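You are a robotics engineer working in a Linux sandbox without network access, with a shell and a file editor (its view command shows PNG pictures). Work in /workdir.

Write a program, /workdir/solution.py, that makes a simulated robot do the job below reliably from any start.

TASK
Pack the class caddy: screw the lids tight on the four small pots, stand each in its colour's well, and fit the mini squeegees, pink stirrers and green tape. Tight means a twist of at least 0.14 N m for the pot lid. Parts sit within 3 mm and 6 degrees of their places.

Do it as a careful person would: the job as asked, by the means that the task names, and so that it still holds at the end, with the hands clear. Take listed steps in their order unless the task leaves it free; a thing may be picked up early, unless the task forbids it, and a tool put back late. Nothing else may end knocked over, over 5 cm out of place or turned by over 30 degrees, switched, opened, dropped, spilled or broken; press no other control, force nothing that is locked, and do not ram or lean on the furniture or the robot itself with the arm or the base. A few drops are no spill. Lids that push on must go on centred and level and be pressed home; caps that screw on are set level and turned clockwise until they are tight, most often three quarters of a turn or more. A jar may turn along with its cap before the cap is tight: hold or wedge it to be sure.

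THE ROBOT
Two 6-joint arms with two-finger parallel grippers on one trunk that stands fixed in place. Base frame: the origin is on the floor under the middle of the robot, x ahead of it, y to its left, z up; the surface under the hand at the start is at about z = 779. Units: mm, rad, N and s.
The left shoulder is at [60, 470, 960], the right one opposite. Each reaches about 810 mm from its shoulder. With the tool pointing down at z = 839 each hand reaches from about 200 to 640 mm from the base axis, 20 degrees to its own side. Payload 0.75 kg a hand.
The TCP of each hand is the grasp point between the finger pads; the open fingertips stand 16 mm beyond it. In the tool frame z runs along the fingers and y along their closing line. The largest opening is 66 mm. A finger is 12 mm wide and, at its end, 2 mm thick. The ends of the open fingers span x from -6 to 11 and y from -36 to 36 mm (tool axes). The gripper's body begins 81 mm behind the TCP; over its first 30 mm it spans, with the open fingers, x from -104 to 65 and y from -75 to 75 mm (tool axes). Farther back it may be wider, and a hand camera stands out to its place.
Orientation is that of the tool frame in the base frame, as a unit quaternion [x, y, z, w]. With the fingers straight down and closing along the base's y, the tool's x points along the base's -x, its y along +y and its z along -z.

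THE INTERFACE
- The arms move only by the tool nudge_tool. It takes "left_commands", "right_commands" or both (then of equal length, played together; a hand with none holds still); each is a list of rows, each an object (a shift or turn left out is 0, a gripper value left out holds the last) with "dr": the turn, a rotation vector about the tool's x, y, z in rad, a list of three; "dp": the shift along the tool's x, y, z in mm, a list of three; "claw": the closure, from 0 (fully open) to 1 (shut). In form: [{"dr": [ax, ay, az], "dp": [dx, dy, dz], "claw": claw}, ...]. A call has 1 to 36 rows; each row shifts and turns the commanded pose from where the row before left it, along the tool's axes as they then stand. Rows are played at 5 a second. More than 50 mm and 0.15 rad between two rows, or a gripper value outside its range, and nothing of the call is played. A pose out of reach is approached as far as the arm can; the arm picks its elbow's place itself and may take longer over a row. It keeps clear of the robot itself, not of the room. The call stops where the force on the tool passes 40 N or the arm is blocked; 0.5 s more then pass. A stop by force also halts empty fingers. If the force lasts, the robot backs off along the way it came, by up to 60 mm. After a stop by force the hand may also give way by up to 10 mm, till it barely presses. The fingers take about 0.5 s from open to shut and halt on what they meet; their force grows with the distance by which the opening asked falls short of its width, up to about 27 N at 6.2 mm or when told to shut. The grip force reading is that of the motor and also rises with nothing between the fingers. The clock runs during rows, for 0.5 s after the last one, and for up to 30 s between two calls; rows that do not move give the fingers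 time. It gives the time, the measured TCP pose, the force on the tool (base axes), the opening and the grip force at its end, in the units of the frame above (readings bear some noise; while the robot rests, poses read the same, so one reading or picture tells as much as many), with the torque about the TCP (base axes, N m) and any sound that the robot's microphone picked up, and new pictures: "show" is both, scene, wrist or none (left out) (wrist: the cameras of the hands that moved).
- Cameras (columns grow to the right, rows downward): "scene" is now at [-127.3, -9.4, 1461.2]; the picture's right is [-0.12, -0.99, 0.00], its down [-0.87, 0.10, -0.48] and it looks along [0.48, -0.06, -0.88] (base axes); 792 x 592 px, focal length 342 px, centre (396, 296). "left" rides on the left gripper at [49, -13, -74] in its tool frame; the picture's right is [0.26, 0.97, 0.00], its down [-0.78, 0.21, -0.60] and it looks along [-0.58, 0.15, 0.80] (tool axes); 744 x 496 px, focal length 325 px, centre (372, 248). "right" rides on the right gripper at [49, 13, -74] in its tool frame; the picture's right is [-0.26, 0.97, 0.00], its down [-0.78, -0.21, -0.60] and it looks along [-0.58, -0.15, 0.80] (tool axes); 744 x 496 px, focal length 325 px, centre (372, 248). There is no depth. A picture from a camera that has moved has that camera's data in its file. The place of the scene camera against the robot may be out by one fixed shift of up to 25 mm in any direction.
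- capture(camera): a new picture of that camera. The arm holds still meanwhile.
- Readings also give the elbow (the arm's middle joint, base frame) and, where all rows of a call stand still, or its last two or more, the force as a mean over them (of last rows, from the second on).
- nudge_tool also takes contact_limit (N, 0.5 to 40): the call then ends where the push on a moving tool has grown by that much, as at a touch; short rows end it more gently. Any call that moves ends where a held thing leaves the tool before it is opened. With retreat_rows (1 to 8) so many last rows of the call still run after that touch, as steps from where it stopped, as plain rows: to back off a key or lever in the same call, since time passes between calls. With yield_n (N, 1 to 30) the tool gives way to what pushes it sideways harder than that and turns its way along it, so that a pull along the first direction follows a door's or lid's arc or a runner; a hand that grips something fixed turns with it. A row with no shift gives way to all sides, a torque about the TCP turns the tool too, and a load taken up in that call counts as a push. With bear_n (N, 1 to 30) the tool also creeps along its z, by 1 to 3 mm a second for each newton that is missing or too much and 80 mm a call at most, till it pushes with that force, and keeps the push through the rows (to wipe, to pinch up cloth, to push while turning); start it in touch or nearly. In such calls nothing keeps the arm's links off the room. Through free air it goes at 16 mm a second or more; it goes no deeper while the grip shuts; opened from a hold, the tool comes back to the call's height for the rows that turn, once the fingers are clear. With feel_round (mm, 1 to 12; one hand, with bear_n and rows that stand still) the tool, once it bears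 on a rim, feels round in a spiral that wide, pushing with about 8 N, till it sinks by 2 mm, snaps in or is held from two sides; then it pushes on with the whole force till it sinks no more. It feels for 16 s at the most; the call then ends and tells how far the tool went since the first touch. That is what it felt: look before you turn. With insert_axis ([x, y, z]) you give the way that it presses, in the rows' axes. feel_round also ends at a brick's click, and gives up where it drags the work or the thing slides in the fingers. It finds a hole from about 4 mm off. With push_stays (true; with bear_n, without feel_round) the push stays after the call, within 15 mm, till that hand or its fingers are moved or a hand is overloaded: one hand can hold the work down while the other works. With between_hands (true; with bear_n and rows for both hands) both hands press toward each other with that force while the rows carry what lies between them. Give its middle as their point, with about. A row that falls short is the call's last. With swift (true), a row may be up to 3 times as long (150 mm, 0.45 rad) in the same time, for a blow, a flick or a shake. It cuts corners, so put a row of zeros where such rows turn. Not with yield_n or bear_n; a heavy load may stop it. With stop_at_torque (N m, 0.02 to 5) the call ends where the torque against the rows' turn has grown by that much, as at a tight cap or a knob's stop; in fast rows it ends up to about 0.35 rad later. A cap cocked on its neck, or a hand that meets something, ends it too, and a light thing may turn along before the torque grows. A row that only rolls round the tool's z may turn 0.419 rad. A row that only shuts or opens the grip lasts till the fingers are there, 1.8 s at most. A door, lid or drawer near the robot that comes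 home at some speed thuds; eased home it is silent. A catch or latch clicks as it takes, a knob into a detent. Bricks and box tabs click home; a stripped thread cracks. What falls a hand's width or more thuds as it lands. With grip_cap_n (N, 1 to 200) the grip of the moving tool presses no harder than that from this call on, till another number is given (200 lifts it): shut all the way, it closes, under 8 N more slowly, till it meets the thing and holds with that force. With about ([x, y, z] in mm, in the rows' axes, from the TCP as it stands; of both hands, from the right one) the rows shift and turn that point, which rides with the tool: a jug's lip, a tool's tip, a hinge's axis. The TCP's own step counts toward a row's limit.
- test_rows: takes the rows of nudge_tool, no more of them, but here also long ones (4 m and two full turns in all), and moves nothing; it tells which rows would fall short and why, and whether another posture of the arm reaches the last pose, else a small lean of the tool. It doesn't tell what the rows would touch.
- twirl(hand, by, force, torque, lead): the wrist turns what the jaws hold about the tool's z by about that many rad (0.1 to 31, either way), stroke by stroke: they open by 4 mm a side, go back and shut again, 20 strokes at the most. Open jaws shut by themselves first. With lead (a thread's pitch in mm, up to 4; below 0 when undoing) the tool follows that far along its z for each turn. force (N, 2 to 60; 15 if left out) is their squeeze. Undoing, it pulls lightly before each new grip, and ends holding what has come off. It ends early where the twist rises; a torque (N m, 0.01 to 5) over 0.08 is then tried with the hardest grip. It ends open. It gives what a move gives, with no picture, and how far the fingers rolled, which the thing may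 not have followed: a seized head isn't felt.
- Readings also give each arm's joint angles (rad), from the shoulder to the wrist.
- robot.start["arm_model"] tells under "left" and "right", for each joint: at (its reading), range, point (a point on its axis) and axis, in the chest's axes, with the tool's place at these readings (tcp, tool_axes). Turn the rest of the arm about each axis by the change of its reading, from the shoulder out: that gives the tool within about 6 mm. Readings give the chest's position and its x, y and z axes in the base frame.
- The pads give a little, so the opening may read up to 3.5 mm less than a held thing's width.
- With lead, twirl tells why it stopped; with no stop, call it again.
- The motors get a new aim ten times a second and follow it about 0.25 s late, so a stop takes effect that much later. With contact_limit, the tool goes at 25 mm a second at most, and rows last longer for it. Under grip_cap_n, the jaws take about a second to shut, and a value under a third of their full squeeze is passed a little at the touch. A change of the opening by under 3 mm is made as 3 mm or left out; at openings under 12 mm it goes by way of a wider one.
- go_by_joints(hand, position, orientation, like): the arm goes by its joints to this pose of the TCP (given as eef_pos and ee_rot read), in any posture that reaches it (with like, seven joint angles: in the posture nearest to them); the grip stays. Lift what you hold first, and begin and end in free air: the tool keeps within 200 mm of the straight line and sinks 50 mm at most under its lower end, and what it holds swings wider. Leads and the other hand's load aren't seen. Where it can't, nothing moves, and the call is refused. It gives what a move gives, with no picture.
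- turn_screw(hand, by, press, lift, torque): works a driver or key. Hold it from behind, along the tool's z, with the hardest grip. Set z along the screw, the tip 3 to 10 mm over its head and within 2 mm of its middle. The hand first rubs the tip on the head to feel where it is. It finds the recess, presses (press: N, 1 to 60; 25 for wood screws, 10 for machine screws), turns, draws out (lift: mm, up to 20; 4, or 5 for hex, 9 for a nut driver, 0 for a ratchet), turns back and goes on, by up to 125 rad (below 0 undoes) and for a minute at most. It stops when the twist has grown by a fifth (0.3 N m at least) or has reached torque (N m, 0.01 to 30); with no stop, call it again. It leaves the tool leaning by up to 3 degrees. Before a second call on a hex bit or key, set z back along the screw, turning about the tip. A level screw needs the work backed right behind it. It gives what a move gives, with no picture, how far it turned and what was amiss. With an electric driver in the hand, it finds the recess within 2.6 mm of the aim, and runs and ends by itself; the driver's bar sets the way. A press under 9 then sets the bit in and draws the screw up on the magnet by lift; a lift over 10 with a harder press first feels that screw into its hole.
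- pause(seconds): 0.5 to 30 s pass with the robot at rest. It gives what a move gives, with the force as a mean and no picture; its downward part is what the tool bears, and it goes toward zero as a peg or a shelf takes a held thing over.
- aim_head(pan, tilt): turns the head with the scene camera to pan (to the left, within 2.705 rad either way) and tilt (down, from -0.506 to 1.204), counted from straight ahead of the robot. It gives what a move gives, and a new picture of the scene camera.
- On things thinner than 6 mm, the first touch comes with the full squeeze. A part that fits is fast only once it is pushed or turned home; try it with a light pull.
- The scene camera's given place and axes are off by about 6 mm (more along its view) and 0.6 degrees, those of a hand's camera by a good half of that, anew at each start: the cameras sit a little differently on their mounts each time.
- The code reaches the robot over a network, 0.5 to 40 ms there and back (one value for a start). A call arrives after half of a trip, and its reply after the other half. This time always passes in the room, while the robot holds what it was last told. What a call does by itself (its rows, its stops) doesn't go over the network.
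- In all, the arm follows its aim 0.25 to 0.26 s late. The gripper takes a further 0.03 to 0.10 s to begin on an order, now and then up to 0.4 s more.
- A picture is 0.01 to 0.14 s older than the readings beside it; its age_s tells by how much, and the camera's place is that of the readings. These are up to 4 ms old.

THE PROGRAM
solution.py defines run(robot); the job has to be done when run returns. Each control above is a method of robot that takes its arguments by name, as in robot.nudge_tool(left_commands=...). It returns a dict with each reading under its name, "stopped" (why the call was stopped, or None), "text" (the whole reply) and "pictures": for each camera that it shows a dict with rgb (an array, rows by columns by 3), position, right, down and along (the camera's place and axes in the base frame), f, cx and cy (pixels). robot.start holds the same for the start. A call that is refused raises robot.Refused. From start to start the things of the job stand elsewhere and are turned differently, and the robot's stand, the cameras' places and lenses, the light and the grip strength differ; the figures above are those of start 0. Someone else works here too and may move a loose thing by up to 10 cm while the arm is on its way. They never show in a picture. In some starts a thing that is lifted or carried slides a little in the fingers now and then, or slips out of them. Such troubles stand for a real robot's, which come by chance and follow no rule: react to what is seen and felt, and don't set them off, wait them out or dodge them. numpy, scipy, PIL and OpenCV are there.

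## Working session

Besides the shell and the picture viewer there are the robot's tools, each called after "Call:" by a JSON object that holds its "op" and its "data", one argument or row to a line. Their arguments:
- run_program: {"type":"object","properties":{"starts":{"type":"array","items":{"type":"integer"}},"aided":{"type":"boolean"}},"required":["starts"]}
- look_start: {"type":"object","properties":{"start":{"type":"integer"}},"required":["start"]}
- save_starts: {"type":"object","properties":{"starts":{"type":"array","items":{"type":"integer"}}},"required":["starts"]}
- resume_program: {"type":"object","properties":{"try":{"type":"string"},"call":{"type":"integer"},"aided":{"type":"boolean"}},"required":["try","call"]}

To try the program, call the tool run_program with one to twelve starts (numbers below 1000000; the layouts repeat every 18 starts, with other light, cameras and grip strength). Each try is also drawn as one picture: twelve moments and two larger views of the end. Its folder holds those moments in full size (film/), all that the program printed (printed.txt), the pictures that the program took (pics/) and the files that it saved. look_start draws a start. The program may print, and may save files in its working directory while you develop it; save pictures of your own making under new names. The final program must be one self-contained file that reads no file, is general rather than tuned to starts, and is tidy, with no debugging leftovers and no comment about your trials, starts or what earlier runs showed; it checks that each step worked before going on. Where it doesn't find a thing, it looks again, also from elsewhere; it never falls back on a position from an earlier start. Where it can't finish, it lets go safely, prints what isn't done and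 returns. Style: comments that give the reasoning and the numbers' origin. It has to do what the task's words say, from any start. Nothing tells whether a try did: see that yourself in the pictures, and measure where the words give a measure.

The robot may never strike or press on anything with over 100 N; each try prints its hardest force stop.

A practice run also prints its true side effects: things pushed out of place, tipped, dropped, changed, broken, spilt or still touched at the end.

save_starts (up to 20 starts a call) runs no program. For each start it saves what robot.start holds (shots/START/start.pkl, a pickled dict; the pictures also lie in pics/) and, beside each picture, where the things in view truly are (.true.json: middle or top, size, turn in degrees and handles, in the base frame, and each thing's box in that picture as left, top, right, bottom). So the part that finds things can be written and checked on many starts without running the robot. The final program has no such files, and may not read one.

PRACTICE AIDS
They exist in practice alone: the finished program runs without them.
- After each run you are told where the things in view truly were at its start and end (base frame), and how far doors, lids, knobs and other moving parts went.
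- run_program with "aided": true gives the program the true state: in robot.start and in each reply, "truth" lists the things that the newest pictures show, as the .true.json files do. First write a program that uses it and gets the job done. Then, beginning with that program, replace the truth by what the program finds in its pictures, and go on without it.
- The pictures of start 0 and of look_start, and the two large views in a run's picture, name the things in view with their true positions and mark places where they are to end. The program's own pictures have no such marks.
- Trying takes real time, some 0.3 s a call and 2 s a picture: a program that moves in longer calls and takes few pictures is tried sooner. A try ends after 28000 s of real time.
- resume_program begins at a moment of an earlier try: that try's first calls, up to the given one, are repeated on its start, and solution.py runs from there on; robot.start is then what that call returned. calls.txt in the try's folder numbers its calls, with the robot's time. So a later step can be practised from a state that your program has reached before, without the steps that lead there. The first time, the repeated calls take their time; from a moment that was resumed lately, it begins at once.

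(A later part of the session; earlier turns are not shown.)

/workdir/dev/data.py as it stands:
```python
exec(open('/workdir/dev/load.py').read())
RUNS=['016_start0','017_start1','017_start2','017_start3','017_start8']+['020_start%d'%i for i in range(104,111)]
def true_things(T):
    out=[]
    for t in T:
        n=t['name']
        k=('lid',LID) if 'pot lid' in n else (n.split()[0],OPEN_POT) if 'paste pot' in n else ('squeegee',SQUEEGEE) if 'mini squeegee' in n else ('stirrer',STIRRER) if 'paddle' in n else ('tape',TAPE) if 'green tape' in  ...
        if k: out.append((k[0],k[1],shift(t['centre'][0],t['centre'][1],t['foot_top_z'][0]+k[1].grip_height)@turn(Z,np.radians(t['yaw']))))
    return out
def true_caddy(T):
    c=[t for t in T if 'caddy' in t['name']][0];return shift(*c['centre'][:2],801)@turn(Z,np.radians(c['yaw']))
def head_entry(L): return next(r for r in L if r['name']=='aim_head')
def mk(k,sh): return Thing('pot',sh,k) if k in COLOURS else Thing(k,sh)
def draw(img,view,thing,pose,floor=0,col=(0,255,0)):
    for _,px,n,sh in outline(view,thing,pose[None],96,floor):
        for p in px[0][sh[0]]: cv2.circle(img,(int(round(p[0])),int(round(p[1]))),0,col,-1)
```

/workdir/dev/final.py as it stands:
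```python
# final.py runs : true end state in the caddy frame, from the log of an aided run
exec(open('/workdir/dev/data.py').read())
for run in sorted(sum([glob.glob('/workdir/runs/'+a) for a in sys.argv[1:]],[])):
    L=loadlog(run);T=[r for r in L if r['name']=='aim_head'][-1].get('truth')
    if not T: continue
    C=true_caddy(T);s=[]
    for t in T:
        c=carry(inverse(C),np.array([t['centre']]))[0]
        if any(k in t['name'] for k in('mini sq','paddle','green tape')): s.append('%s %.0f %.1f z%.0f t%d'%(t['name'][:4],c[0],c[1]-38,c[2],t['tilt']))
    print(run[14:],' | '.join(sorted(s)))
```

```bash
cd /workdir; for s in 307 303 309 306; do echo == $s; grep -n -B4 -A3 SETBACK runs/053_start$s/notes.txt | cut -c1-220; done; echo; tail -30 runs/053_start307/notes.txt | cut -c1-200; python3 dev/final.py '053*'; cat dev/wrap.py; cat runs/052_start303/printed.txt runs/052_start309/printed.txt runs/052_start306/printed.txt
```

```text
== 307
43-[469 686]   [-0.09  0.4  -5.19] home [  1.15  -0.73 -13.72] lean 0.76
44-[470 687]   release [ -0.12  -0.59 -14.68]
45-[474 690]   seat squeegee [ 0.67  5.75 -0.47 -0.16  0.02 -0.01] False
46-fit a squeegee at -95 mm: the squeegee does not sit right
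47:[474 690] SETBACK ['run']
48-[481 696] fit a squeegee at -95 mm
49-[491 713]   inside [-0.29  0.04 -9.91] home [ -0.33   0.45 -14.38] lean -0.66
50-[492 714]   release [ -0.17   0.53 -14.47]
--
53-[515 752]   [ 0.12  0.27 -4.51] home [ -0.02   0.34 -14.85] lean 0.53
54-[516 752]   release [ -0.41   0.08 -14.75]
55-[520 756]   seat squeegee [-0.04  3.86 -0.52 -0.11 -0.    0.  ] False
56-fit a squeegee at -45 mm: the squeegee does not sit right
57:[520 756] SETBACK ['run']
58-[527 762] fit a squeegee at -45 mm
59-[537 777]   inside [  0.41   0.81 -10.7 ] home [  0.92   0.47 -15.17] lean 0.66
60-[538 778]   release [  0.66   0.36 -15.19]
== 303
== 309
47-[541 779]   [-0.81 -0.53 -5.62] home [  0.03  -1.13 -14.91] lean 0.73
48-[542 780]   release [  0.07  -0.95 -14.97]
49-[546 783]   seat squeegee [-0.71  3.56 -1.01 -0.1  -0.02  0.01] False
50-fit a squeegee at -45 mm: the squeegee does not sit right
51:[546 783] SETBACK ['run']
52-[553 790] fit a squeegee at -45 mm
53-[563 804]   inside [ -0.09   0.8  -10.77] home [  0.1    0.2  -15.33] lean 0.66
54-[564 805]   release [ -0.13   0.64 -15.24]
--
75-[645 902]   seat stirrer [ 0.43  0.65  0.17 -0.01  0.01  0.02] True
76-[645 902]   seat stirrer [ 0.64  0.07 -0.08 -0.    0.01 -0.04] True
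77-[645 902]   seat tape [ 0.71  0.29  0.   -0.01  0.    0.15] True
78-inspect the caddy: not everything sits right
79:[645 902] SETBACK []
80-[652 909] fit a squeegee at -45 mm
81-[662 926]   inside [  0.49   0.07 -11.48] home [ -0.53   1.37 -14.22] lean -0.53
82-[663 926]   release [ -0.01   1.31 -14.55]
== 306
44-[490 692]   [ 0.14 -2.37  1.91] [-0.84 -1.25  1.87] [-1.24 -1.43  1.72] [ 0.79  1.62 -4.16] home [ -0.38   1.17 -13.07] lean 0.80
45-[491 693]   release [ -0.49   0.07 -13.06]
46-[495 697]   seat squeegee [ 0.29 -4.28  1.67  0.12  0.01 -0.04] False
47-fit a squeegee at -95 mm: the squeegee does not sit right
48:[495 697] SETBACK ['run']
49-[502 703] fit a squeegee at -95 mm
50-[514 718]   inside [  0.95   0.17 -10.73] home [  1.11   0.28 -14.19] lean -0.00
51-[515 718]   release [  1.02   0.3  -14.18]

[520 756]   seat squeegee [-0.04  3.86 -0.52 -0.11 -0.    0.  ] False
fit a squeegee at -45 mm: the squeegee does not sit right
[520 756] SETBACK ['run']
[527 762] fit a squeegee at -45 mm
[537 777]   inside [  0.41   0.81 -10.7 ] home [  0.92   0.47 -15.17] lean 0.66
[538 778]   release [  0.66   0.36 -15.19]
[542 781]   seat squeegee [ 0.25 -0.23 -0.41  0.01  0.01  0.  ] True
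[542 781] fit a stirrer at +68 mm
[558 799]   [-0.54  0.35 -5.85] home [  0.    -0.74 -15.39] lean 0.00
[559 800]   release [  0.45  -0.19 -15.63]
[563 803]   seat stirrer [-0.15 -0.34 -0.11  0.01 -0.    0.03] True
[563 803] fit a stirrer at +103 mm
[579 820]   [-0.29 -0.22 -4.58] home [ -0.98  -0.32 -15.39] lean -0.01
[580 821]   release [ -0.94   0.13 -15.24]
[584 825]   seat stirrer [ 0.24 -0.43 -0.12  0.01  0.    0.02] True
[584 825] fit a tape at +15 mm
[601 845]   [ 0.01 -1.06 -6.76] home [  0.4   -0.71 -19.89] lean -0.16
[601 845]   release [  0.35  -0.73 -19.89]
[605 849]   seat tape [ 1.17  0.19 -0.17 -0.04 -0.02  0.15] True
[605 849] inspect the caddy
[609 857]   seat red pot [-0.23  0.87  0.78  0.04  0.    0.09] True
[609 857]   seat yellow pot [-0.75  0.45  0.07 -0.03  0.   -0.15] True
[609 857]   seat squeegee [ 0.79 -2.   -0.22  0.06  0.02 -0.01] True
[609 857]   seat squeegee [ 0.62 -1.43 -0.04  0.04  0.02 -0.01] True
[612 864]   seat white pot [0.39 0.46 0.22 0.01 0.01 0.14] True
[612 864]   seat blue pot [-0.85  0.19  0.42  0.04 -0.   -0.14] True
[612 864]   seat stirrer [ 0.23 -0.76  0.07  0.01  0.    0.04] True
[612 864]   seat stirrer [ 0.59 -0.79  0.04  0.01  0.01 -0.01] True
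[612 864]   seat tape [ 1.18  0.54  0.03  0.01 -0.    0.15] True
[613 868] end; cpu 54 pictures 108
053_start303 gree 16 0.3 z7 t0 | mini -45 0.2 z11 t0 | mini -94 1.4 z11 t0 | padd 103 -0.2 z27 t0 | padd 69 0.2 z27 t0
053_start306 gree 15 0.2 z7 t0 | mini -45 -0.2 z11 t0 | mini -95 -0.3 z11 t0 | padd 103 0.8 z27 t0 | padd 68 -0.4 z27 t0
053_start307 gree 16 0.0 z7 t0 | mini -45 -1.0 z11 t2 | mini -95 -2.0 z11 t3 | padd 103 -1.0 z27 t0 | padd 68 -1.0 z27 t0
053_start309 gree 16 0.6 z7 t0 | mini -44 -1.5 z11 t2 | mini -95 -0.3 z11 t0 | padd 103 0.6 z27 t0 | padd 68 1.4 z27 t0


# ===== development only =====
import pickle, time as _time, traceback
np.set_printoptions(precision=2, suppress=True, linewidth=200)
import builtins
_notes=[]
def print(*a): _notes.append(' '.join(map(str,a)))
class Spy:
    def __init__(s,robot):
        s._r=robot; s.log=[]; s.start=robot.start; s.Refused=robot.Refused; s.world=None; s.notes=[]; s.last=robot.start
        s._add('start',{},robot.start)
    def _add(s,name,args,r):
        d={k:v for k,v in r.items() if k not in('pictures','text')}
        d['pictures']={c:{**{k:v for k,v in p.items() if k!='rgb'},'jpg':cv2.imencode('.png',p['rgb'],[cv2.IMWRITE_PNG_COMPRESSION,1])[1]} for c,p in r.get('pictures',{}).items()}
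        d['more']=[l for l in r.get('text','').split('\n') if not l.startswith(('left_','right_','chest','head pan','time:','left joints','right joints'))]
        d['name']=name; d['args']={k:(len(v) if k.endswith('commands') else v) for k,v in args.items()}
        w=s.world
        if w is not None:
            d['arms']={a.side:dict(q=a.q.copy(),aim_q=a.aim_q.copy(),errors=a.errors.copy(),width=a.width) for a in w.arms}
            d['world']=dict(caddy=w.caddy,block=w.block,things=[(t.kind,t.colour,t.shape is SHUT_POT,t.pose,t.grasp,t.seat) for t in w.things])
        d['stack']=[f.name for f in traceback.extract_stack()[:-2] if f.name not in('<module>','call')][-7:]
        s.log.append(d)
        if 'time' in r: s.last=r
        if r.get('stopped'): print('   !! call',len(s.log)-1,r['stopped'][:150])
        for l in d['more']:
            if 'thud' in l or 'crack' in l or 'sound' in l or 'click' in l: print('   !! call',len(s.log)-1,l[:150])
    def __getattr__(s,name):
        def call(**k):
            r=getattr(s._r,name)(**k); s._add(name,k,r); return r
        return call
SPY=None
_winit=World.__init__
def _w(self,arms): _winit(self,arms); SPY.world=self
World.__init__=_w
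def truth(name,r=None): return [t for t in (r or SPY.last).get('truth',[]) if name in t['name']]
def say(*a): print('[%d %.0f]'%(len(SPY.log)-1,SPY.last['time']),*a)
_run=globals().get('run')
def run(robot):
    global SPY
    SPY=Spy(robot); t=_time.process_time()
    try: (globals().get('main') or _run)(SPY)
    finally:
        pickle.dump(SPY.log,open('log.pkl','wb')); say('end; cpu %.0f'%(_time.process_time()-t),'pictures',sum(len(d['pictures']) for d in SPY.log))
        open('notes.txt','w').write('\n'.join(_notes)+'\n'); builtins.print('setbacks',sum('SETBACK' in n for n in _notes),'not done',sum('Not done' in n for n in _notes))
def fill_from_truth(w,T):
    P=lambda t,z:shift(t['centre'][0],t['centre'][1],z)@turn(Z,np.radians(t['yaw']))
    for kind,L in(('pot lid',w.lids),('squeegee',w.squeegees),('stirrer',w.stirrers),('tape',[w.tape])):
        for x,t in zip(L,[t for t in T if kind in t['name']]): x.pose=P(t,t['centre'][2]-t['size'][2]/2+x.shape.grip_height)
    for x in w.pots:
        for t in T:
            if x.colour+' paste' in t['name']: x.pose=P(t,TABLE+17)
    for t in T:
        if 'block' in t['name']: w.block=P(t,808)
shut the blue pot for packing: the left arm has no free way
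shut the yellow pot for packing: the fingers met something on their way to the lid
shut the blue pot for packing: the left arm has no free way
fit a squeegee at -45 mm: the squeegee does not sit right
shut the yellow pot for packing: the left hand missed the lid
shut the yellow pot for packing: stopped in row 7 (left hand): the held thing left the tool; the commanded pose is now the measured one
```

```bash
cd /workdir; cat dev/src/i_survey.py; grep -n "viewpoints\|default_rng" dev/src/*.py
```

```text
# ---------------------------------------------------------------------------------------------
# Surveying the table
# ---------------------------------------------------------------------------------------------

class Survey:
    """Keeps the world's picture of the table up to date, to within a few mm."""

    HEAD_AIMS = [(0.0, 0.95), (0.3, 0.85), (-0.3, 0.85)]  # pan and tilt
    CADDY_SPREAD = [20, 20, 15, 0.012, 0.012, 0.05]  # the head camera's error, as the task gives it

    def __init__(self, robot, world):
        self.robot, self.world = robot, world
        self.head_aim, self.head_error = self.HEAD_AIMS[0], np.eye(4)

    def head_view(self):
        for arm in self.world.arms:
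            self.world.park(arm)
        picture = self.robot.aim_head(pan=self.head_aim[0], tilt=self.head_aim[1])["pictures"]["scene"]
        return View(picture, self.head_error @ camera_reading(picture))

    def begin(self):
        """Find the caddy, calibrate the arms on it, and bring the head camera into line with them."""
        self.head_error = np.eye(4)
        for self.head_aim in self.HEAD_AIMS:
            view = self.head_view()
            fit = fit_caddy(view, find_caddy(view), self.CADDY_SPREAD, spans=(3, 2, 2, 2))
            if fit.support > 0.6:
                break
        else:
            raise Setback("the caddy is not in sight")
        middle = view.at_height(view.project(np.zeros((1, 3)), fit.pose), CADDY_TOP)[0]
        self.world.set_caddy(shift(*middle) @ turn(Z, yaw_of(fit.pose)))
        Calibration(self.world).run()
        fit = fit_caddy(self.head_view(), fit.pose, self.CADDY_SPREAD, spans=(3, 2, 2, 2))
        if fit.support < 0.6:
            raise Setback("the caddy was moved during the calibration")
        self.head_error = self.world.caddy @ inverse(fit.pose)

    def update(self):
        """Look over the table with the head. What it misses, the hands look for from above."""
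        world, view = self.world, self.head_view()
        self.check_caddy(view)
        for thing in world.things:
            if thing.slot is not None and thing.pose is None and world.block is not None:
                thing.pose = world.block @ thing.slot
        loose = [thing for thing in world.things if thing.seat is None and thing.grasp is None]
        lost = [thing for thing in loose if not self.still_there(view, thing)]
        racked = [thing for thing in loose if thing.slot is not None]
        if racked and all(thing in lost for thing in racked) and self.find_block(view, racked):
            lost = [thing for thing in lost if thing not in racked]
        if any(lid in lost for lid in world.lids):  # it may be on one of these
            lost += [pot for pot in loose if pot.shape is OPEN_POT]
        for thing in lost:
            if thing.pose is not None:
                thing.lose(thing.pose)
        for view in itertools.chain([view], self.hand_views()):
            for thing in world.things:
                if thing.pose is None and self.locate(view, thing) and (thing.tumbled or thing.false_leads):
                    self.confirm(thing)
            if all(thing.pose is not None for thing in world.things):
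                break
        if world.area is None:
            world.survey_area()

    def hand_views(self):
        """Views of where things were lost, and then all round the caddy."""
        world = self.world
        looks = [(thing.last_pose, world.arms) for thing in world.things if thing.pose is None and thing.last_pose is not None]
        looks += [(shift(x, y * np.sign(arm.shoulder[Y])) @ world.caddy, [arm])
                  for arm in world.arms for x, y in ((-130, 40), (-110, 230), (70, 210))]
        for place, arms in looks:
            with suppress(Setback):
                yield world.look_down_on([flat(place, TABLE)], arms, (260, 340))

    def confirm(self, thing):
        """From afar, a thing that may lie anyhow is easily misread."""
        with suppress(Setback):
            view = self.world.look_down_on([thing.pose], self.world.arms, (170, 240))
            self.locate(view, thing)
            sight(self.world, view, thing)

    def check_caddy(self, view):
        world, spread = self.world, [20, 20, 0.5, 0.003, 0.003, 0.1]
        fit = fit_caddy(view.without(world.standing(), 1), world.caddy, spread, spans=(2, 2, 2))
        if fit.support < 0.6:
            poses = world.caddy @ combine(grid((-120, 120), (-120, 120), 4), turn(Z, np.linspace(-0.3, 0.3, 13)))
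            moved = fit_caddy(view, best_caddy_pose(view, poses), spread, spans=(3, 2, 2, 2))
            fit = max(fit, moved, key=lambda each: each.count)
        if np.abs(carry(fit.pose, MARKS) - carry(world.caddy, MARKS)).max() > 4:
            world.set_caddy(fit.pose)

    def still_there(self, view, thing):
        if thing.pose is None:
            return False
        poses = grid((-20, 20), (-20, 20), 4) @ thing.pose
        scores, near = match(view, thing.clearest(), poses, thing.floor()), apart(poses, thing.pose) < 9
        return scores[near].max() > max(TRACE, 0.7 * scores.max())

    def find_block(self, view, racked):
        """The block is wood on wood, so it is found by the parts that stand in it."""
        top, first = TABLE + BLOCK_SIZE[Z], racked[0]
        places = TABLE_GRID @ shift(z=top + first.slot[Z, 3])
        places = places[sample(view.likeness(first.kind), view.project(np.zeros((1, 3)), places))[:, 0] > 0.3]
        poses = combine(places, spins(72)) @ inverse(first.slot)
        for thing in racked:
            poses = poses[worth_matching(view, thing, poses @ thing.slot)] if len(poses) else poses
        if not len(poses):
            return False
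        scores = np.mean([match(view, thing, poses @ thing.slot, top + 1.5) for thing in racked], 0)
        if self.world.block is not None:  # one or two parts say little about its turn
            scores -= 0.1 * np.abs(yaw_of(inverse(self.world.block) @ poses))
        if scores.max() < FOUND:
            return False
        self.world.set_block(poses[np.argmax(scores)])
        return True

    def whereabouts(self, thing):
        """Where and how a thing may be: pairs of the thing in such a state, and its poses in that."""
        world, near = self.world, grid((-6, 6), (-6, 6), 3)

        def state(shape=thing.shape, slot=None, seat=None):
            guess = copy.copy(thing)
            guess.reshape(shape)
            guess.slot, guess.seat = slot, seat
            return guess

        shape = thing.shape
        spots, attitudes = TABLE_GRID, [shape.upright] if shape.is_round else list(spins(24) @ shape.lying)
        if thing.tumbled:
            spots = spots if shape is OPEN_POT else world.on_top(spots)  # an empty well looks like an open pot
            attitudes += list(spins(12) @ shape.lying) if thing.kind == "pot" else []
            for seat in thing.seats if shape is not OPEN_POT else []:
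                if not any(other.seat is seat for other in world.standing(but=[thing])):
                    yield state(seat=seat), near @ world.caddy @ seat
            if thing.first_slot is not None:
                yield state(slot=thing.first_slot), near @ world.block @ thing.first_slot
        for attitude in attitudes:
            yield state(), spots @ attitude
        # A lid that slips may land on a pot, and one that has not taken hold may come off.
        if shape is OPEN_POT and world.lost_lids():
            yield state(SHUT_POT), spots @ SHUT_POT.upright
        if shape is SHUT_POT and not thing.tight:
            yield state(OPEN_POT), spots @ OPEN_POT.upright

    def locate(self, view, thing):
        """Search the whole table for a thing. Just how it stands is left to a close look."""
        world, finds = self.world, []
        if thing.slot is not None and world.block is None:
            return self.find_block(view, [part for part in world.things if part.slot is not None])
        unclaimed = view.without((other for other in world.standing(but=[thing]) if other.tones[-1] == thing.tones[-1]), 1)
        near = world.caddy if thing.last_pose is None else thing.last_pose
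        for guess, poses in self.whereabouts(thing):
            poses = poses[worth_matching(view, guess, poses) & unclaimed.shows(view.project(np.zeros((1, 3)), poses))[:, 0]]
            matches = match(view, guess.clearest(), poses, guess.floor()) - 0.1 * (guess.shape is not thing.shape)
            # Of equal matches the nearer is the likelier, and one that has misled before the less likely.
            scores = matches - apart(poses, near) / 4000 - 0.15 * sum(apart(poses, lead) < 20 for lead in thing.false_leads)
            if thing.pose is not None:  # another view has just shown it there
                scores += 0.3 * (apart(poses, thing.pose) < 20)
            in_holder = guess.slot is not None or guess.seat is not None
            for best in np.argsort(-scores):
                if matches[best] > FOUND and (in_holder or world.room(thing, poses[best]) > -8):
                    finds.append((scores[best], guess, poses[best]))
                    break
        if not finds:
            return False
        _, guess, pose = max(finds, key=lambda find: find[0])
        if thing.shape is OPEN_POT and guess.shape is SHUT_POT:
            world.put_lid_on(thing, world.lost_lids()[0])
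        elif guess.shape is not thing.shape:
            world.take_lid_off(thing).tumbled = True
        thing.pose, thing.slot, thing.seat = pose, guess.slot, guess.seat
        return True
dev/src/g_world.py:247:    def viewpoints(self, arm, point, scatter, distances, count=1500):
dev/src/g_world.py:249:        random = np.random.default_rng(0)
dev/src/g_world.py:265:            q = self.viewpoints(arm, points.mean(0), 40, distances, 3000)
dev/src/h_calib.py:21:        self.random = np.random.default_rng(0)
dev/src/h_calib.py:69:            postures = self.world.viewpoints(arm, origin(self.world.caddy @ shift(y=-15)), 50, (190, 290))
dev/src/i_close.py:30:    random, shape = np.random.default_rng(0), thing.shape
```

```bash
cd /workdir; cat /tmp/ed.py; cat dev/src/h_calib.py dev/src/j_plan.py
```

```text
def sub(f,a,b,n=1):
    p='/workdir/dev/src/'+f.replace('.py','')+'.py';s=open(p).read();assert a in s,(f,a);s=s.replace(a,b) if n==0 else s.replace(a,b,n);open(p,'w').write(s)
def between(f,a,b,new):
    p='/workdir/dev/src/'+f.replace('.py','')+'.py';s=open(p).read();i=s.index(a);j=s.index(b,i) if b else len(s);open(p,'w').write(s[:i]+new+s[j:])


# ---------------------------------------------------------------------------------------------
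# Calibration
# ---------------------------------------------------------------------------------------------

class Calibration:
    """The arms' readings are out by up to 25 mm and 8 degrees, but in the same way all through a
    job. Each hand looks at the caddy from several postures, and the errors of both arms are
    fitted together with the caddy's place, so that all these looks agree."""

    LOOKS = 8  # six numbers each, for an arm's 17 unknowns
    CADDY_SPREAD = np.array([15, 15, 0.04])  # the head camera's doubt in x, y and yaw
    LOOK_FLOOR = np.array([0.25, 0.25, 0.25, 0.002, 0.002, 0.0015])  # no look is trusted beyond this

    def __init__(self, world):
        self.world, self.first_caddy = world, world.caddy
        self.looks = {arm: [] for arm in world.arms}
        self.unknowns = np.zeros(2 * len(ERROR_SPREAD) + 3)  # each in units of its spread
        self.covariance = np.eye(len(self.unknowns))
        self.random = np.random.default_rng(0)

    def adopt(self, unknowns):
        for arm, errors in zip(self.world.arms, unknowns[:-3].reshape(2, -1)):
            arm.set_errors(errors * ERROR_SPREAD)
        x, y, yaw = unknowns[-3:] * self.CADDY_SPREAD
        self.world.caddy = self.first_caddy @ shift(x, y) @ turn(Z, yaw)

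    def expected(self, arm, q):
        return inverse(arm.camera(q)) @ self.world.caddy

    def slopes(self, arm, q):
        """How the caddy, as seen from these postures, changes with each unknown."""
        before, columns = self.expected(arm, q), []
        for change in 1e-3 * np.eye(len(self.unknowns)):
            self.adopt(self.unknowns + change)
            columns.append(step_between(before, self.expected(arm, q)) / 1e-3)
        self.adopt(self.unknowns)
        return np.stack(columns, -1)

    def misfits(self, unknowns):
        self.adopt(unknowns)
        rows = [unknowns]
        for arm, looks in self.looks.items():
            if looks:
                q, seen, weights = map(np.array, zip(*looks))
                rows.append((weights @ step_between(seen, self.expected(arm, q))[..., None]).ravel())
        return np.concatenate(rows)

    def look(self, arm):
        view = hand_view(arm)
        slope = self.slopes(arm, arm.q)
        doubt = slope @ self.covariance @ slope.T + np.diag(np.square(4 * self.LOOK_FLOOR))
        steps = self.random.multivariate_normal(np.zeros(6), 2 * doubt, 15000)
        tries = shift(*steps[:, :3].T) @ turn(X, steps[:, 3]) @ turn(Y, steps[:, 4]) @ turn(Z, steps[:, 5])
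        start = best_caddy_pose(view, self.world.caddy @ tries)
        fit = fit_caddy(view, self.world.caddy, [40, 40, 40, 0.2, 0.2, 0.2], start)
        if fit.support < 0.6 or fit.count < 100:
            return False
        doubt = np.linalg.inv(fit.information) + np.diag(np.square(self.LOOK_FLOOR))
        self.looks[arm].append((arm.q, inverse(view.camera) @ fit.pose, np.linalg.inv(np.linalg.cholesky(doubt))))
        solution = least_squares(self.misfits, self.unknowns, loss="soft_l1", f_scale=2, max_nfev=12)
        self.unknowns, self.covariance = solution.x, np.linalg.inv(solution.jac.T @ solution.jac)
        self.adopt(self.unknowns)
        return True

    def run(self):
        for arm in self.world.arms:
            postures = self.world.viewpoints(arm, origin(self.world.caddy @ shift(y=-15)), 50, (190, 290))
            for _ in range(2 * self.LOOKS):
                if len(self.looks[arm]) == self.LOOKS or not len(postures):
                    break
                # The next posture is the one with most to tell, for the way that it takes.
                slopes = self.slopes(arm, postures) / self.LOOK_FLOOR[:, None]
                gain = np.linalg.slogdet(np.eye(6) + slopes @ self.covariance @ np.swapaxes(slopes, 1, 2))[1]
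                best = np.argmax(gain - 0.3 * np.abs(postures - arm.q).max(1))
                self.world.travel(arm, postures[best], [HEADROOM])
                postures = np.delete(postures, best, 0)
                self.look(arm)
            self.world.park(arm)
            if len(self.looks[arm]) < self.LOOKS - 2:
                raise Setback(f"the {arm.side} hand could not make out the caddy")
        if np.sqrt(np.mean(np.square(self.misfits(self.unknowns)))) > 3:
            raise Setback("the looks at the caddy disagree; it may have been moved")


# ---------------------------------------------------------------------------------------------
# Planning grips
# ---------------------------------------------------------------------------------------------
# Many a thing is out of reach of the arm that can get to its place, or can be gripped there only
# in another way than where it stands. It is then put down on the way and gripped anew.

PAD = shift(0.5, 0, 9)  # where a thing is held: 7 mm from the fingertips, in the middle of the pads
UPRIGHT = frame(np.zeros(3), [[0, 1, 0], [1, 0, 0], [0, 0, -1]])  # a thing hanging straight in the fingers
# A thing is gripped from its top side, and one that lies may also be gripped from its foot's side.
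GRASPS, LYING_GRASPS = (PAD @ turn(Y, np.radians(7.5 * np.arange(-n, n + 1))) @ UPRIGHT for n in (9, 18))
TIP_GAP = 1.5  # the fingertips keep this far off the surface
LOOK_BACK, LIFT = 48.0, 34.0  # room needed back along the fingers, for a look, and straight up
RELEASE = 7.0  # the fingers open by only this much to let go, so as not to push the neighbours
RELAY_COST = 8.0  # costs count roughly as so many per cent of risk
TIP_BALLS = hand_balls(40)[hand_balls(40)[:, Z] > 8]


def lean_of(grasp):
    """How far a held thing's foot points from the fingers' line toward the camera's side."""
    return np.arctan2(-grasp[..., X, Z], -grasp[..., Z, Z])


def any_grip(arm, grasp):
    return 0.0


def opening_for(thing):
    """Wide, unless the thing may be hemmed in."""
    return min(thing.shape.width + (RELEASE if thing.seat is not None else 10 if thing.tumbled else 20), OPEN)


def clear_of(tool, level):
    """The tool pose(s), raised where the fingertips would touch a surface."""
    lowest = np.min(carry(tool, TIP_BALLS[:, :3])[..., Z] - TIP_BALLS[:, 3], -1)
    return shift(z=np.maximum(level + TIP_GAP - lowest, 0)) @ tool


def shortfall(value, enough):
    """A cost that rises from 0, where there is enough of something, to 6 where there is none."""
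    return np.where(value > 0, 6 * np.square(np.maximum(1 - value / enough, 0)), np.inf)


def strain(arm, tools):
    """The cost of a posture near the joints' limits, the worst over the first axis."""
    q = arm.solve(tools)
    margins = np.minimum(q - JOINT_MIN, JOINT_MAX - q)
    cost = shortfall(margins - SPARE, 0.25).sum(-1).max(0) + np.square(q[0, ..., SWIVEL] / 1.5)
    return np.where(np.abs(q - q[0]).max((0, -1)) < 0.9, cost, np.inf)  # no flip of the wrist


def awkwardness(arm, tools, fair_tilt=0.8):
    """The cost of gripping or letting go at these poses, for the tool's tilt and the arm's strain."""
    tilts = np.pi - tilt_of(tools)
    costs = np.where(tilts < 1.2, np.square(tilts / fair_tilt), np.inf)
    costs[tilts < 1.2] += strain(arm, comings_and_goings(tools[tilts < 1.2])[:3])
    return costs


def crowding(arm, tools, width, boxes, level=TABLE):
    """The cost of coming close to things, the worst over the first axis. The body is farther
    from the camera's sight than the fingers are, so it gets more room."""
    boxes = [box for box in boxes if box.distance(origin(tools)).min() < 240]
    fingers = gaps(tools, hand_balls(width)[len(BODY_BALLS):], boxes).min(0)
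    body = gaps(tools, BODY_BALLS, boxes).min(0)
    barred = np.fmin.reduce(gaps(arm.believed(arm.solve(tools)), hand_balls(width), [BARRED]))
    enough = np.array([TIP_GAP if box.top <= level + 0.1 else 9 for box in boxes])  # the tips work just over level
    return (shortfall(fingers, enough) + shortfall(body - 2, 14)).sum(-1) + shortfall(barred[..., 0], 6)


def comings_and_goings(tool):
    return np.stack([tool, tool @ shift(z=-LOOK_BACK), shift(z=LIFT) @ tool, tool @ shift(z=-LOOK_BACK / 2)])


def grip_costs(arm, tools, width, boxes, level, extra):
    costs = awkwardness(arm, tools) + extra
    open_ = costs < np.inf
    if open_.any():
        costs[open_] += crowding(arm, comings_and_goings(tools[open_]), width, boxes, level)
    return costs


def best_grip(world, tools, width, boxes, extra=lambda arm: 0.0):
    """Of many tool poses at the caddy the easiest for either arm: its cost, the arm and the pose."""
    costs = np.array([grip_costs(arm, tools, width, boxes, CADDY_TOP, extra(arm)) for arm in world.arms])
    arm, *tool = np.unravel_index(costs.argmin(), costs.shape)
    return costs.min(), world.arms[arm], tools[tuple(tool)]


def free_places(world, thing):
    """Where a thing can be put down, with a cost for standing close to others."""
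    shape = thing.shape
    spots = grid((180, 720), (-450, 450), 25 if shape.is_round else 35)
    places = spots @ shape.upright if shape.is_round else combine(spots, spins(12) @ shape.lying)
    places = places[world.over_table(carry(places, shape.points[::len(shape.points) // 16]))]
    for lead in [lead for other in world.things for lead in other.false_leads]:  # something may be there after all
        places = places[apart(places, lead) > 60]
    costs = shortfall(world.room(thing, places) - 6, 50)
    return places[costs < np.inf], costs[costs < np.inf]


class Leg:
    """The first leg of the best way to take a thing to a goal: which arm, and its tool's poses
    at the start and at the end. level is the surface at the goal, and preference(arm, grasp) an
    extra cost of arriving there like that. With rest, a held thing has to be put down first."""

    START, GOAL = 0, 1

    def __init__(self, world, thing, goal, level, preference, rest=False):
        hands = list(itertools.product(world.arms, GRASPS if tilt_of(thing.pose) < 1 else LYING_GRASPS))
        held = [(arm, thing.grasp) for arm in world.arms if arm.load is thing]
        hands += held
        relays, tolls = free_places(world, thing)
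        places = np.concatenate([[thing.pose, goal], relays])
        tolls = np.r_[np.inf, 0, tolls + RELAY_COST]
        levels = np.r_[max(TABLE, thing.shape.foot(thing.pose)), level, np.full(len(relays), TABLE)]

        # Axes of tools and costs: place, hand, turn of the thing about its own axis.
        tools = np.stack([clear_of(places[:, None] @ thing.shape.alike @ inverse(grasp), levels[:, None])
                          for _, grasp in hands], 1)
        fair_tilt = 0.3 if thing.shape is OPEN_POT else 0.8
        costs = np.stack([awkwardness(arm, tools[:, i], fair_tilt) for i, (arm, _) in enumerate(hands)], 1)
        costs[self.GOAL] += [[preference(*hand)] for hand in hands]
        if held:
            costs[self.START], costs[self.START, -1] = np.inf, 0
            costs[self.GOAL, -1] += np.inf if rest else 0

        # Crowding is slow to reckon, so it is added only at places that a best route calls at.
        checked, boxes = {self.START} if held else set(), world.obstacles(but=[thing])
        while True:
            route, hand = self.best_route(costs.min(-1), tolls, thing)
            if checked.issuperset(route):
                break
            for place, arm in itertools.product(set(route) - checked, world.arms):
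                open_ = (costs[place] < np.inf) & [[each is arm] for each, _ in hands]
                width = thing.shape.width + RELEASE if place == self.GOAL else opening_for(thing)
                if open_.any():
                    costs[place][open_] += crowding(arm, comings_and_goings(tools[place][open_]), width, boxes, levels[place])
            checked.update(route)

        self.arm, self.is_last = hands[hand][0], route[1] == self.GOAL
        q = self.arm.q
        ends = []
        for place in route[len(held):2]:  # of equally good turns, the one that the arm is nearest to
            postures = np.nan_to_num(self.arm.solve(tools[place, hand]))
            spin = np.argmin(costs[place, hand] + 0.3 * np.abs(postures - q).max(-1))
            q = postures[spin]
            ends.append((tools[place, hand, spin], places[place] @ thing.shape.alike[spin]))
        (self.pick, _), (self.place, self.pose) = ends[0], ends[-1]

    def best_route(self, costs, tolls, thing):
        to_go = np.where(np.arange(len(costs)) == self.GOAL, 0, np.inf)
        for _ in range(4):
            arriving = costs + (tolls + to_go)[:, None]
            leaving = costs + arriving.min(0)
            to_go = leaving.min(1)
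            to_go[self.GOAL] = 0
        if to_go[self.START] == np.inf:
            raise Setback(f"no grip takes the {thing.name} to its place")
        route = [self.START]
        while route[-1] != self.GOAL:
            route.append(np.argmin(arriving[:, np.argmin(leaving[route[-1]])]))
        self.cost = to_go[self.START]
        return route, np.argmin(leaving[self.START])
```

```bash
cd /workdir; cat dev/src/b_kin.py dev/src/c_arm.py dev/src/d_shapes.py
```

```text
# ---------------------------------------------------------------------------------------------
# Kinematics
# ---------------------------------------------------------------------------------------------

# Links as robot.start["arm_model"] gives them; the upper arm is cranked by 59.55 mm.
CRANK, UPPER_ARM, FOREARM, HAND = 59.55, 300.0, 300.0, 199.7
UPPER_SPAN, CRANK_ANGLE = np.hypot(CRANK, UPPER_ARM), np.arctan2(CRANK, UPPER_ARM)
WAIST, SHOULDER, ELBOW, SWIVEL, WRIST, ROLL = range(6)
# The joints' ranges, less a margin. The elbow and the wrist stay 0.2 rad short of
# straight: there the robot, which is sent poses and not angles, could choose another posture.
JOINT_MIN = np.array([-2.9, -1.7, CRANK_ANGLE + 0.2, -2.9, 0.2, -3.0])
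JOINT_MAX = np.array([2.9, 1.21, 3.0, 2.9, 2.15, 3.0])
SPARE = np.array([0.04, 0.04, 0.14, 0.04, 0.04, 0.04])  # kept by plans for later corrections: 6 mm of reach
# How far a real arm is expected to differ from its model, after the task's figures: the place
# (3) and tilt (2) of its stand, its joints' zeros (6), its camera's place (3) and turn (3).
ERROR_SPREAD = np.array([8, 8, 12] + [0.01] * 2 + [0.05] * 6 + [2.5, 2.5, 6] + [0.005] * 3)


def tool_reading(reply, side):
    return frame(reply[side + "_eef_pos"], Rotation.from_quat(reply[side + "_ee_rot"]).as_matrix())


def camera_reading(picture):
    axes = np.transpose([picture["right"], picture["down"], picture["along"]])
    return frame(picture["position"], Rotation.from_matrix(axes).as_matrix())


class Chain:
    """One arm's geometry, both as the robot believes it and as calibrated."""

    def __init__(self, side, start):
        model = start["arm_model"][side]
        self.side = side
        self.shoulder = np.round(np.add(start["chest position"], model["point"][1]))
        handed = np.sign(model["axis"][0][Z])  # the left arm counts its turning joints the other way
        self.signs = np.array([handed, 1, 1, handed, 1, handed])
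        self.given_mount = inverse(tool_reading(start, side)) @ camera_reading(start["pictures"][side])
        self.set_errors(np.zeros(len(ERROR_SPREAD)))

    def set_errors(self, errors):
        self.errors = errors
        self.stand = step_pose(np.r_[self.shoulder + errors[:3], errors[3:5], 0])
        self.zeros = errors[5:11]
        self.mount = self.given_mount @ step_pose(errors[11:])

    @staticmethod
    def links(q):
        """Frames of the elbow and of the tool, from the shoulder."""
        q = np.moveaxis(q, -1, 0)
        elbow = turn(Z, q[WAIST]) @ turn(Y, q[SHOULDER]) @ shift(CRANK, 0, UPPER_ARM) @ turn(Y, q[ELBOW])
        wrist = elbow @ shift(z=FOREARM) @ turn(Z, q[SWIVEL]) @ turn(Y, q[WRIST])
        return elbow, wrist @ turn(Z, q[ROLL]) @ shift(z=HAND)

    def believed(self, q):
        return shift(*self.shoulder) @ self.links(q)[1]

    def elbow(self, q):
        return self.stand @ self.links(q + self.zeros)[0]

    def tool(self, q):
        return self.stand @ self.links(q + self.zeros)[1]

    def camera(self, q):
        return self.tool(q) @ self.mount

    def jacobian(self, q):
        """The tool's step, in its own axes, for each rad of each joint (6 x 6)."""
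        return step_between(self.believed(q), self.believed(q + 1e-5 * np.eye(6))).T / 1e-5

    def read(self, reply):
        """Joint angles from a reply. They come rounded to 1 mrad, which is 0.6 mm at the tool,
        so they are blended with the pose reading; each weighs by the inverse of its rounding."""
        q = np.delete(reply[self.side + "_joint angles"], 2) * self.signs
        weights = np.array([10, 10, 10, 1500, 1500, 1500])
        rows = np.vstack([self.jacobian(q) * weights[:, None], 3000 * np.eye(6)])
        misfit = step_between(self.believed(q), tool_reading(reply, self.side)) * weights
        return q + np.linalg.lstsq(rows, np.r_[misfit, np.zeros(6)], rcond=None)[0]

    def solve(self, pose, pull_in=False):
        """Joint readings that put the real tool at the pose(s); NaN where there are none.
        With pull_in, a pose that is too far out is brought in level toward the shoulder."""
        pose = inverse(self.stand) @ pose
        wrist = origin(pose) - HAND * pose[..., :3, Z]
        out, up = length(wrist[..., :2]), wrist[..., Z]
        straight, bent = UPPER_SPAN ** 2 + FOREARM ** 2, 2 * UPPER_SPAN * FOREARM
        if pull_in:
            reach = straight + bent * np.cos(JOINT_MIN[ELBOW] - CRANK_ANGLE + self.zeros[ELBOW] + SPARE[ELBOW])
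            out = np.minimum(out, np.sqrt(np.maximum(reach - up ** 2, 1.0)))
        bend = np.arccos(np.clip((out ** 2 + up ** 2 - straight) / bent, -1, 1))
        rise = np.arctan2(out, up) - np.arctan2(FOREARM * np.sin(bend), UPPER_SPAN + FOREARM * np.cos(bend))
        waist = np.arctan2(wrist[..., Y], wrist[..., X])
        rest = turn(Y, -rise - bend) @ turn(Z, -waist) @ pose
        q = np.stack([waist, rise - CRANK_ANGLE, bend + CRANK_ANGLE,
                      np.arctan2(rest[..., Y, Z], rest[..., X, Z]), tilt_of(rest),
                      np.arctan2(rest[..., Z, Y], -rest[..., Z, X])], -1) - self.zeros
        return np.where(np.all((q >= JOINT_MIN) & (q <= JOINT_MAX), -1, keepdims=True), q, np.nan)


def reached(q):
    return ~np.isnan(q[..., 0])


# ---------------------------------------------------------------------------------------------
# Driving an arm
# ---------------------------------------------------------------------------------------------

OPEN = 66.0
ROW_SHIFT, ROW_TURN, ROW_ROLL, CALL_ROWS = 45.0, 0.14, 0.4, 36  # just inside nudge_tool's limits
GENTLE = 0.35  # the share of these limits at which a hand moves close to things
# A joint sags under weight and stops short by friction, so its aim must lead it (rad). Both are
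# measured in free air: upright (first row), and what is added for each rad of the shoulder's lean.
SAG = np.array([[0, -12.7, -7.5, 0, 0, 0], [0, -14.2, 0, 0, 0, 0]]) / 1000
FRICTION = np.array([[2.4, 10.7, 8.5, 3.2, 4, 2.4], [0, 7.5, 0, 0, 0, 0]]) / 1000
# The hand's own weight makes the swivel and the wrist sag too, by this much when it has its full lever.
HAND_SAG = np.array([0, 0, 0, 7, 4, 0]) / 1000
STIFFNESS = np.array([150, 230, 230, 60, 100, 10])  # N m per rad of lead, from the torque readings


class Arm(Chain):
    """Moves in joint space, since that is where friction and the arm's errors are simple."""

    def __init__(self, robot, side):
        super().__init__(side, robot.start)
        self.robot = robot
        self.load = None  # the thing in the fingers
        self.take_in(robot.start)
        self.aim_from_here()

    def take_in(self, reply):
        self.reply = reply
        self.q = self.read(reply)
        self.width = reply[self.side + "_width"]

    @property
    def pose(self):
        return self.tool(self.q)

    def lead(self, q, way):
        """For joints that are falling (way -1), at rest (0) or rising (1)."""
        levers = self.believed(q)[Z, :3] @ self.jacobian(q)[:3] / HAND
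        return np.dot([1, q[SHOULDER]], SAG + way * FRICTION) + HAND_SAG * levers

    def aim_from_here(self):
        self.aim, self.aim_q = tool_reading(self.reply, self.side), self.q.copy()

    def agree_on_aim(self):
        """Rows count from the robot's own aim, which it never tells. go_by_joints sets it outright."""
        aim_q = self.q + self.lead(self.q, 0)
        aim = self.believed(aim_q)
        self.take_in(self.robot.go_by_joints(hand=self.side, position=origin(aim).tolist(),
                                             orientation=Rotation.from_matrix(aim[:3, :3]).as_quat().tolist(),
                                             like=self.reply[self.side + "_joint angles"]))
        self.aim, self.aim_q = aim, aim_q

    def play(self, rows):
        for first in range(0, len(rows), CALL_ROWS):
            self.take_in(self.robot.nudge_tool(**{self.side + "_commands": rows[first:first + CALL_ROWS]}))
            if self.reply["stopped"] or "out of reach" in self.reply["text"]:
                self.aim_from_here()  # near enough to back off by
                raise Setback(self.reply["stopped"] or f"the {self.side} hand fell short of its aim")

    def send(self, aims, pace=1.0):
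        """Lead the motors' aim through these joint angles."""
        rows = []
        for aim_q in aims:
            only_roll = np.abs(aim_q - self.aim_q)[:ROLL].max() < 1e-9
            limits = pace * np.array([ROW_SHIFT, ROW_ROLL if only_roll else ROW_TURN])
            for count in itertools.count(1):
                poses = self.believed(np.linspace(self.aim_q, aim_q, count + 1))
                if np.all(length(step_between(poses[:-1], poses[1:]).reshape(-1, 2, 3)) <= limits):
                    break
            for pose in poses[1:]:
                # The robot rounds each row; doing so here keeps both counts of the aim the same.
                step = step_between(self.aim, pose)
                rows.append({"dp": step[:3].round(1).tolist(), "dr": step[3:].round(4).tolist()})
                self.aim = self.aim @ step_pose(rows[-1]["dp"] + rows[-1]["dr"])
            self.aim_q = aim_q
        self.play(rows + [{}] * (len(rows) > 2))  # after a longer move the arm needs a row to come to rest

    def follow(self, path, pace=1.0):
        """Take the joints along a path, each aim leading its joint in the way that it is going."""
        at, lead, aims = self.q, self.aim_q - self.q, []
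        for q in path:
            moves = np.abs(q - at) > 0.0007  # half a motor's count
            at, lead = np.where(moves, q, at), np.where(moves, self.lead(q, np.sign(q - at)), lead)
            aims.append(at + lead)
        self.send(aims, pace)

    def slide(self, pose):
        """Move the tool along a straight line. It ends about a mm astray, differently each time."""
        start = self.pose
        step = step_between(start, pose)
        count = int(max(length(step[:3]) / ROW_SHIFT, length(step[3:]) / ROW_TURN) / GENTLE) + 1
        path = self.solve(np.array([start @ step_pose(step * (i + 1) / count) for i in range(count)]))
        if not reached(path).all():
            raise Setback(f"the {self.side} arm does not reach there")
        self.follow(path)

    def settle(self, pose, within, tries=4):
        """Slide to a pose, and again while the tool is farther from it than this (in x, y and z)."""
        for _ in range(tries):
            self.slide(pose)
            if length((origin(self.pose) - origin(pose)) / within) < 1:
                break

    def relax(self):
        """Stop pressing, so that the arm does not jump when it lets go of something."""
        self.send([self.q + self.lead(self.q, 0)])

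    def holds(self, shape):
        return abs(self.width - shape.width + 1.2) < 3  # the pads give by about 1.2 mm

    def grip(self, width):
        self.play([{"claw": float(np.clip(1 - width / OPEN, 0, 1))}, {}])


# ---------------------------------------------------------------------------------------------
# The things, as measured in close pictures
# ---------------------------------------------------------------------------------------------

TABLE = 779.0
COLOURS = ("red", "yellow", "white", "blue")

# The caddy's frame lies in the middle of its top, x from the red well to the blue, y to the back.
CADDY_SIZE = np.array([250.0, 125.0, 22.0])
CADDY_TOP = TABLE + CADDY_SIZE[Z]
WELLS = {colour: (x, -28.0) for colour, x in zip(COLOURS, (-90.0, -30.0, 30.0, 90.0))}
RING_RADIUS = 28.0  # outer edge of the painted ring round a well
SLOTS = {"squeegee": [(-95.0, 38.0), (-45.0, 38.0)], "stirrer": [(68.0, 38.0), (103.0, 38.0)]}
SLOT_SIZE = {"squeegee": (37.0, 5.7), "stirrer": (8.7, 4.7)}
PEG, PEG_RADIUS, PEG_HEIGHT = (15.0, 38.0), 12.0, 20.0
HOLE_DEPTH = 15.0

# The drying block's frame is in the middle of its top too, x from the squeegees to the stirrers.
BLOCK_SIZE = np.array([104.0, 90.0, 29.0])
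BLOCK_SLOTS = {"squeegee": [(-24.0, -25.0), (-24.0, 25.0)], "stirrer": [(33.0, -25.0), (33.0, 25.0)]}
BLOCK_DEPTH = 24.0


def circle(radius, z, count=48):
    angles = np.linspace(0, 2 * np.pi, count, endpoint=False)
    return np.stack([radius * np.cos(angles), radius * np.sin(angles), np.full(count, z)], 1)


def drum(radius, low, high, chamfer=0.0):
    ends = [circle(radius - chamfer, low), circle(radius - chamfer, high)] if chamfer else []
    return np.vstack([circle(radius, low + chamfer), circle(radius, high - chamfer)] + ends)


def slab(*levels):
    """A flat convex part from its (width, thickness, height) at several levels."""
    return np.array([[x * width / 2, y * thickness / 2, z] for width, thickness, z in levels
                     for x in (-1, 1) for y in (-1, 1)])


def rounded_slab(width, thickness, low, high, radius):
    corners = slab(*[(width - 2 * radius, thickness - 2 * radius, z) for z in (low + radius, high - radius)])
    ways = np.sign(corners - corners.mean(0))[:, None] * unit(np.array(list(np.ndindex(2, 2, 2))[1:]))
    return np.vstack(corners[:, None] + radius * ways)


class Box:
    """An obstacle: a box whose upright edges may be rounded, up to a cylinder."""

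    def __init__(self, pose, low, high, rounded=False):
        self.into = inverse(pose @ shift(*np.add(low, high) / 2))
        self.half, self.top = np.subtract(high, low) / 2, (pose @ shift(*high))[Z, 3]
        self.radius = min(self.half[:2]) if rounded else 0.0

    def distance(self, points):
        beyond = np.abs(points @ self.into[:3, :3].T + self.into[:3, 3]) - self.half
        x, y, z = beyond[..., X] + self.radius, beyond[..., Y] + self.radius, beyond[..., Z]
        side = np.hypot(np.maximum(x, 0), np.maximum(y, 0)) + np.minimum(np.maximum(x, y), 0) - self.radius
        return np.hypot(np.maximum(side, 0), np.maximum(z, 0)) + np.minimum(np.maximum(side, z), 0)


class Shape:
    """A thing's form as convex parts, given upright from its foot. Its own frame is at the
    height where it is gripped, and x is the way across which it is gripped."""

    def __init__(self, parts, grip_height, is_round, lying_tilt=np.pi / 2):
        self.parts = [part - [0, 0, grip_height] for part in parts]
        self.points = np.vstack(self.parts)
        self.grip_height, self.is_round = grip_height, is_round
        self.width = 2 * self.points[:, X].max()
        self.middle = shift(*(self.points.min(0) + self.points.max(0)) / 2)
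        self.upright, self.lying = self.resting(np.eye(4)), self.resting(turn(X, lying_tilt))
        self.alike = spins(24 if is_round else 2)  # turns that leave it looking the same

    def boxes(self, pose):
        return [Box(pose, part.min(0), part.max(0), self.is_round) for part in self.parts]

    def foot(self, pose):
        """Height of the lowest point."""
        return carry(pose, self.points)[..., Z].min(-1)

    def resting(self, attitude):
        """The attitude (a turn), set down on the table with its middle over the origin."""
        centred = attitude @ inverse(self.middle)
        return shift(z=TABLE - self.foot(centred)) @ centred

    def slanted(self, pose, slant):
        """The pose(s), turned about the line between the pads and set down on the table again."""
        pose = pose @ turn(X, slant)
        return shift(z=TABLE - self.foot(pose)) @ pose


LID = Shape([drum(22.7, 0, 12, 0.8)], 6, True)
OPEN_POT = Shape([drum(22, 0, 27, 1.5), drum(20.25, 26, 36)], 17, True)
SHUT_POT = Shape([drum(22, 0, 27, 1.5), drum(22.7, 27, 39, 0.8)], 33, True)
TAPE = Shape([drum(20.6, 0, 15)], 7.5, True)
CADDY = Shape([slab((*CADDY_SIZE[:2], 0), CADDY_SIZE)], CADDY_SIZE[Z], False)
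PEG_SHAPE = Shape([drum(PEG_RADIUS, 0, PEG_HEIGHT)], 10, True)
# Lying, a squeegee rests on its blade's end and its thicker handle, 0.06 rad off level.
SQUEEGEE = Shape([slab((34, 1.2, 0), (36, 4.3, 5), (36, 4.3, 39)), rounded_slab(36, 9, 39, 52, 2)],
                 45, False, np.pi / 2 - 0.06)
STIRRER = Shape([slab((7.85, 3.8, 0), (7.85, 3.8, 53.2)),
                 slab(*[(width, 3.8, z) for width, z in ((7.85, 52.2), (15.6, 60.2), (15.6, 78.8), (14.4, 81.2),
                                                         (11, 83.2), (6, 84.5), (0.5, 85))])], 69, False)
```

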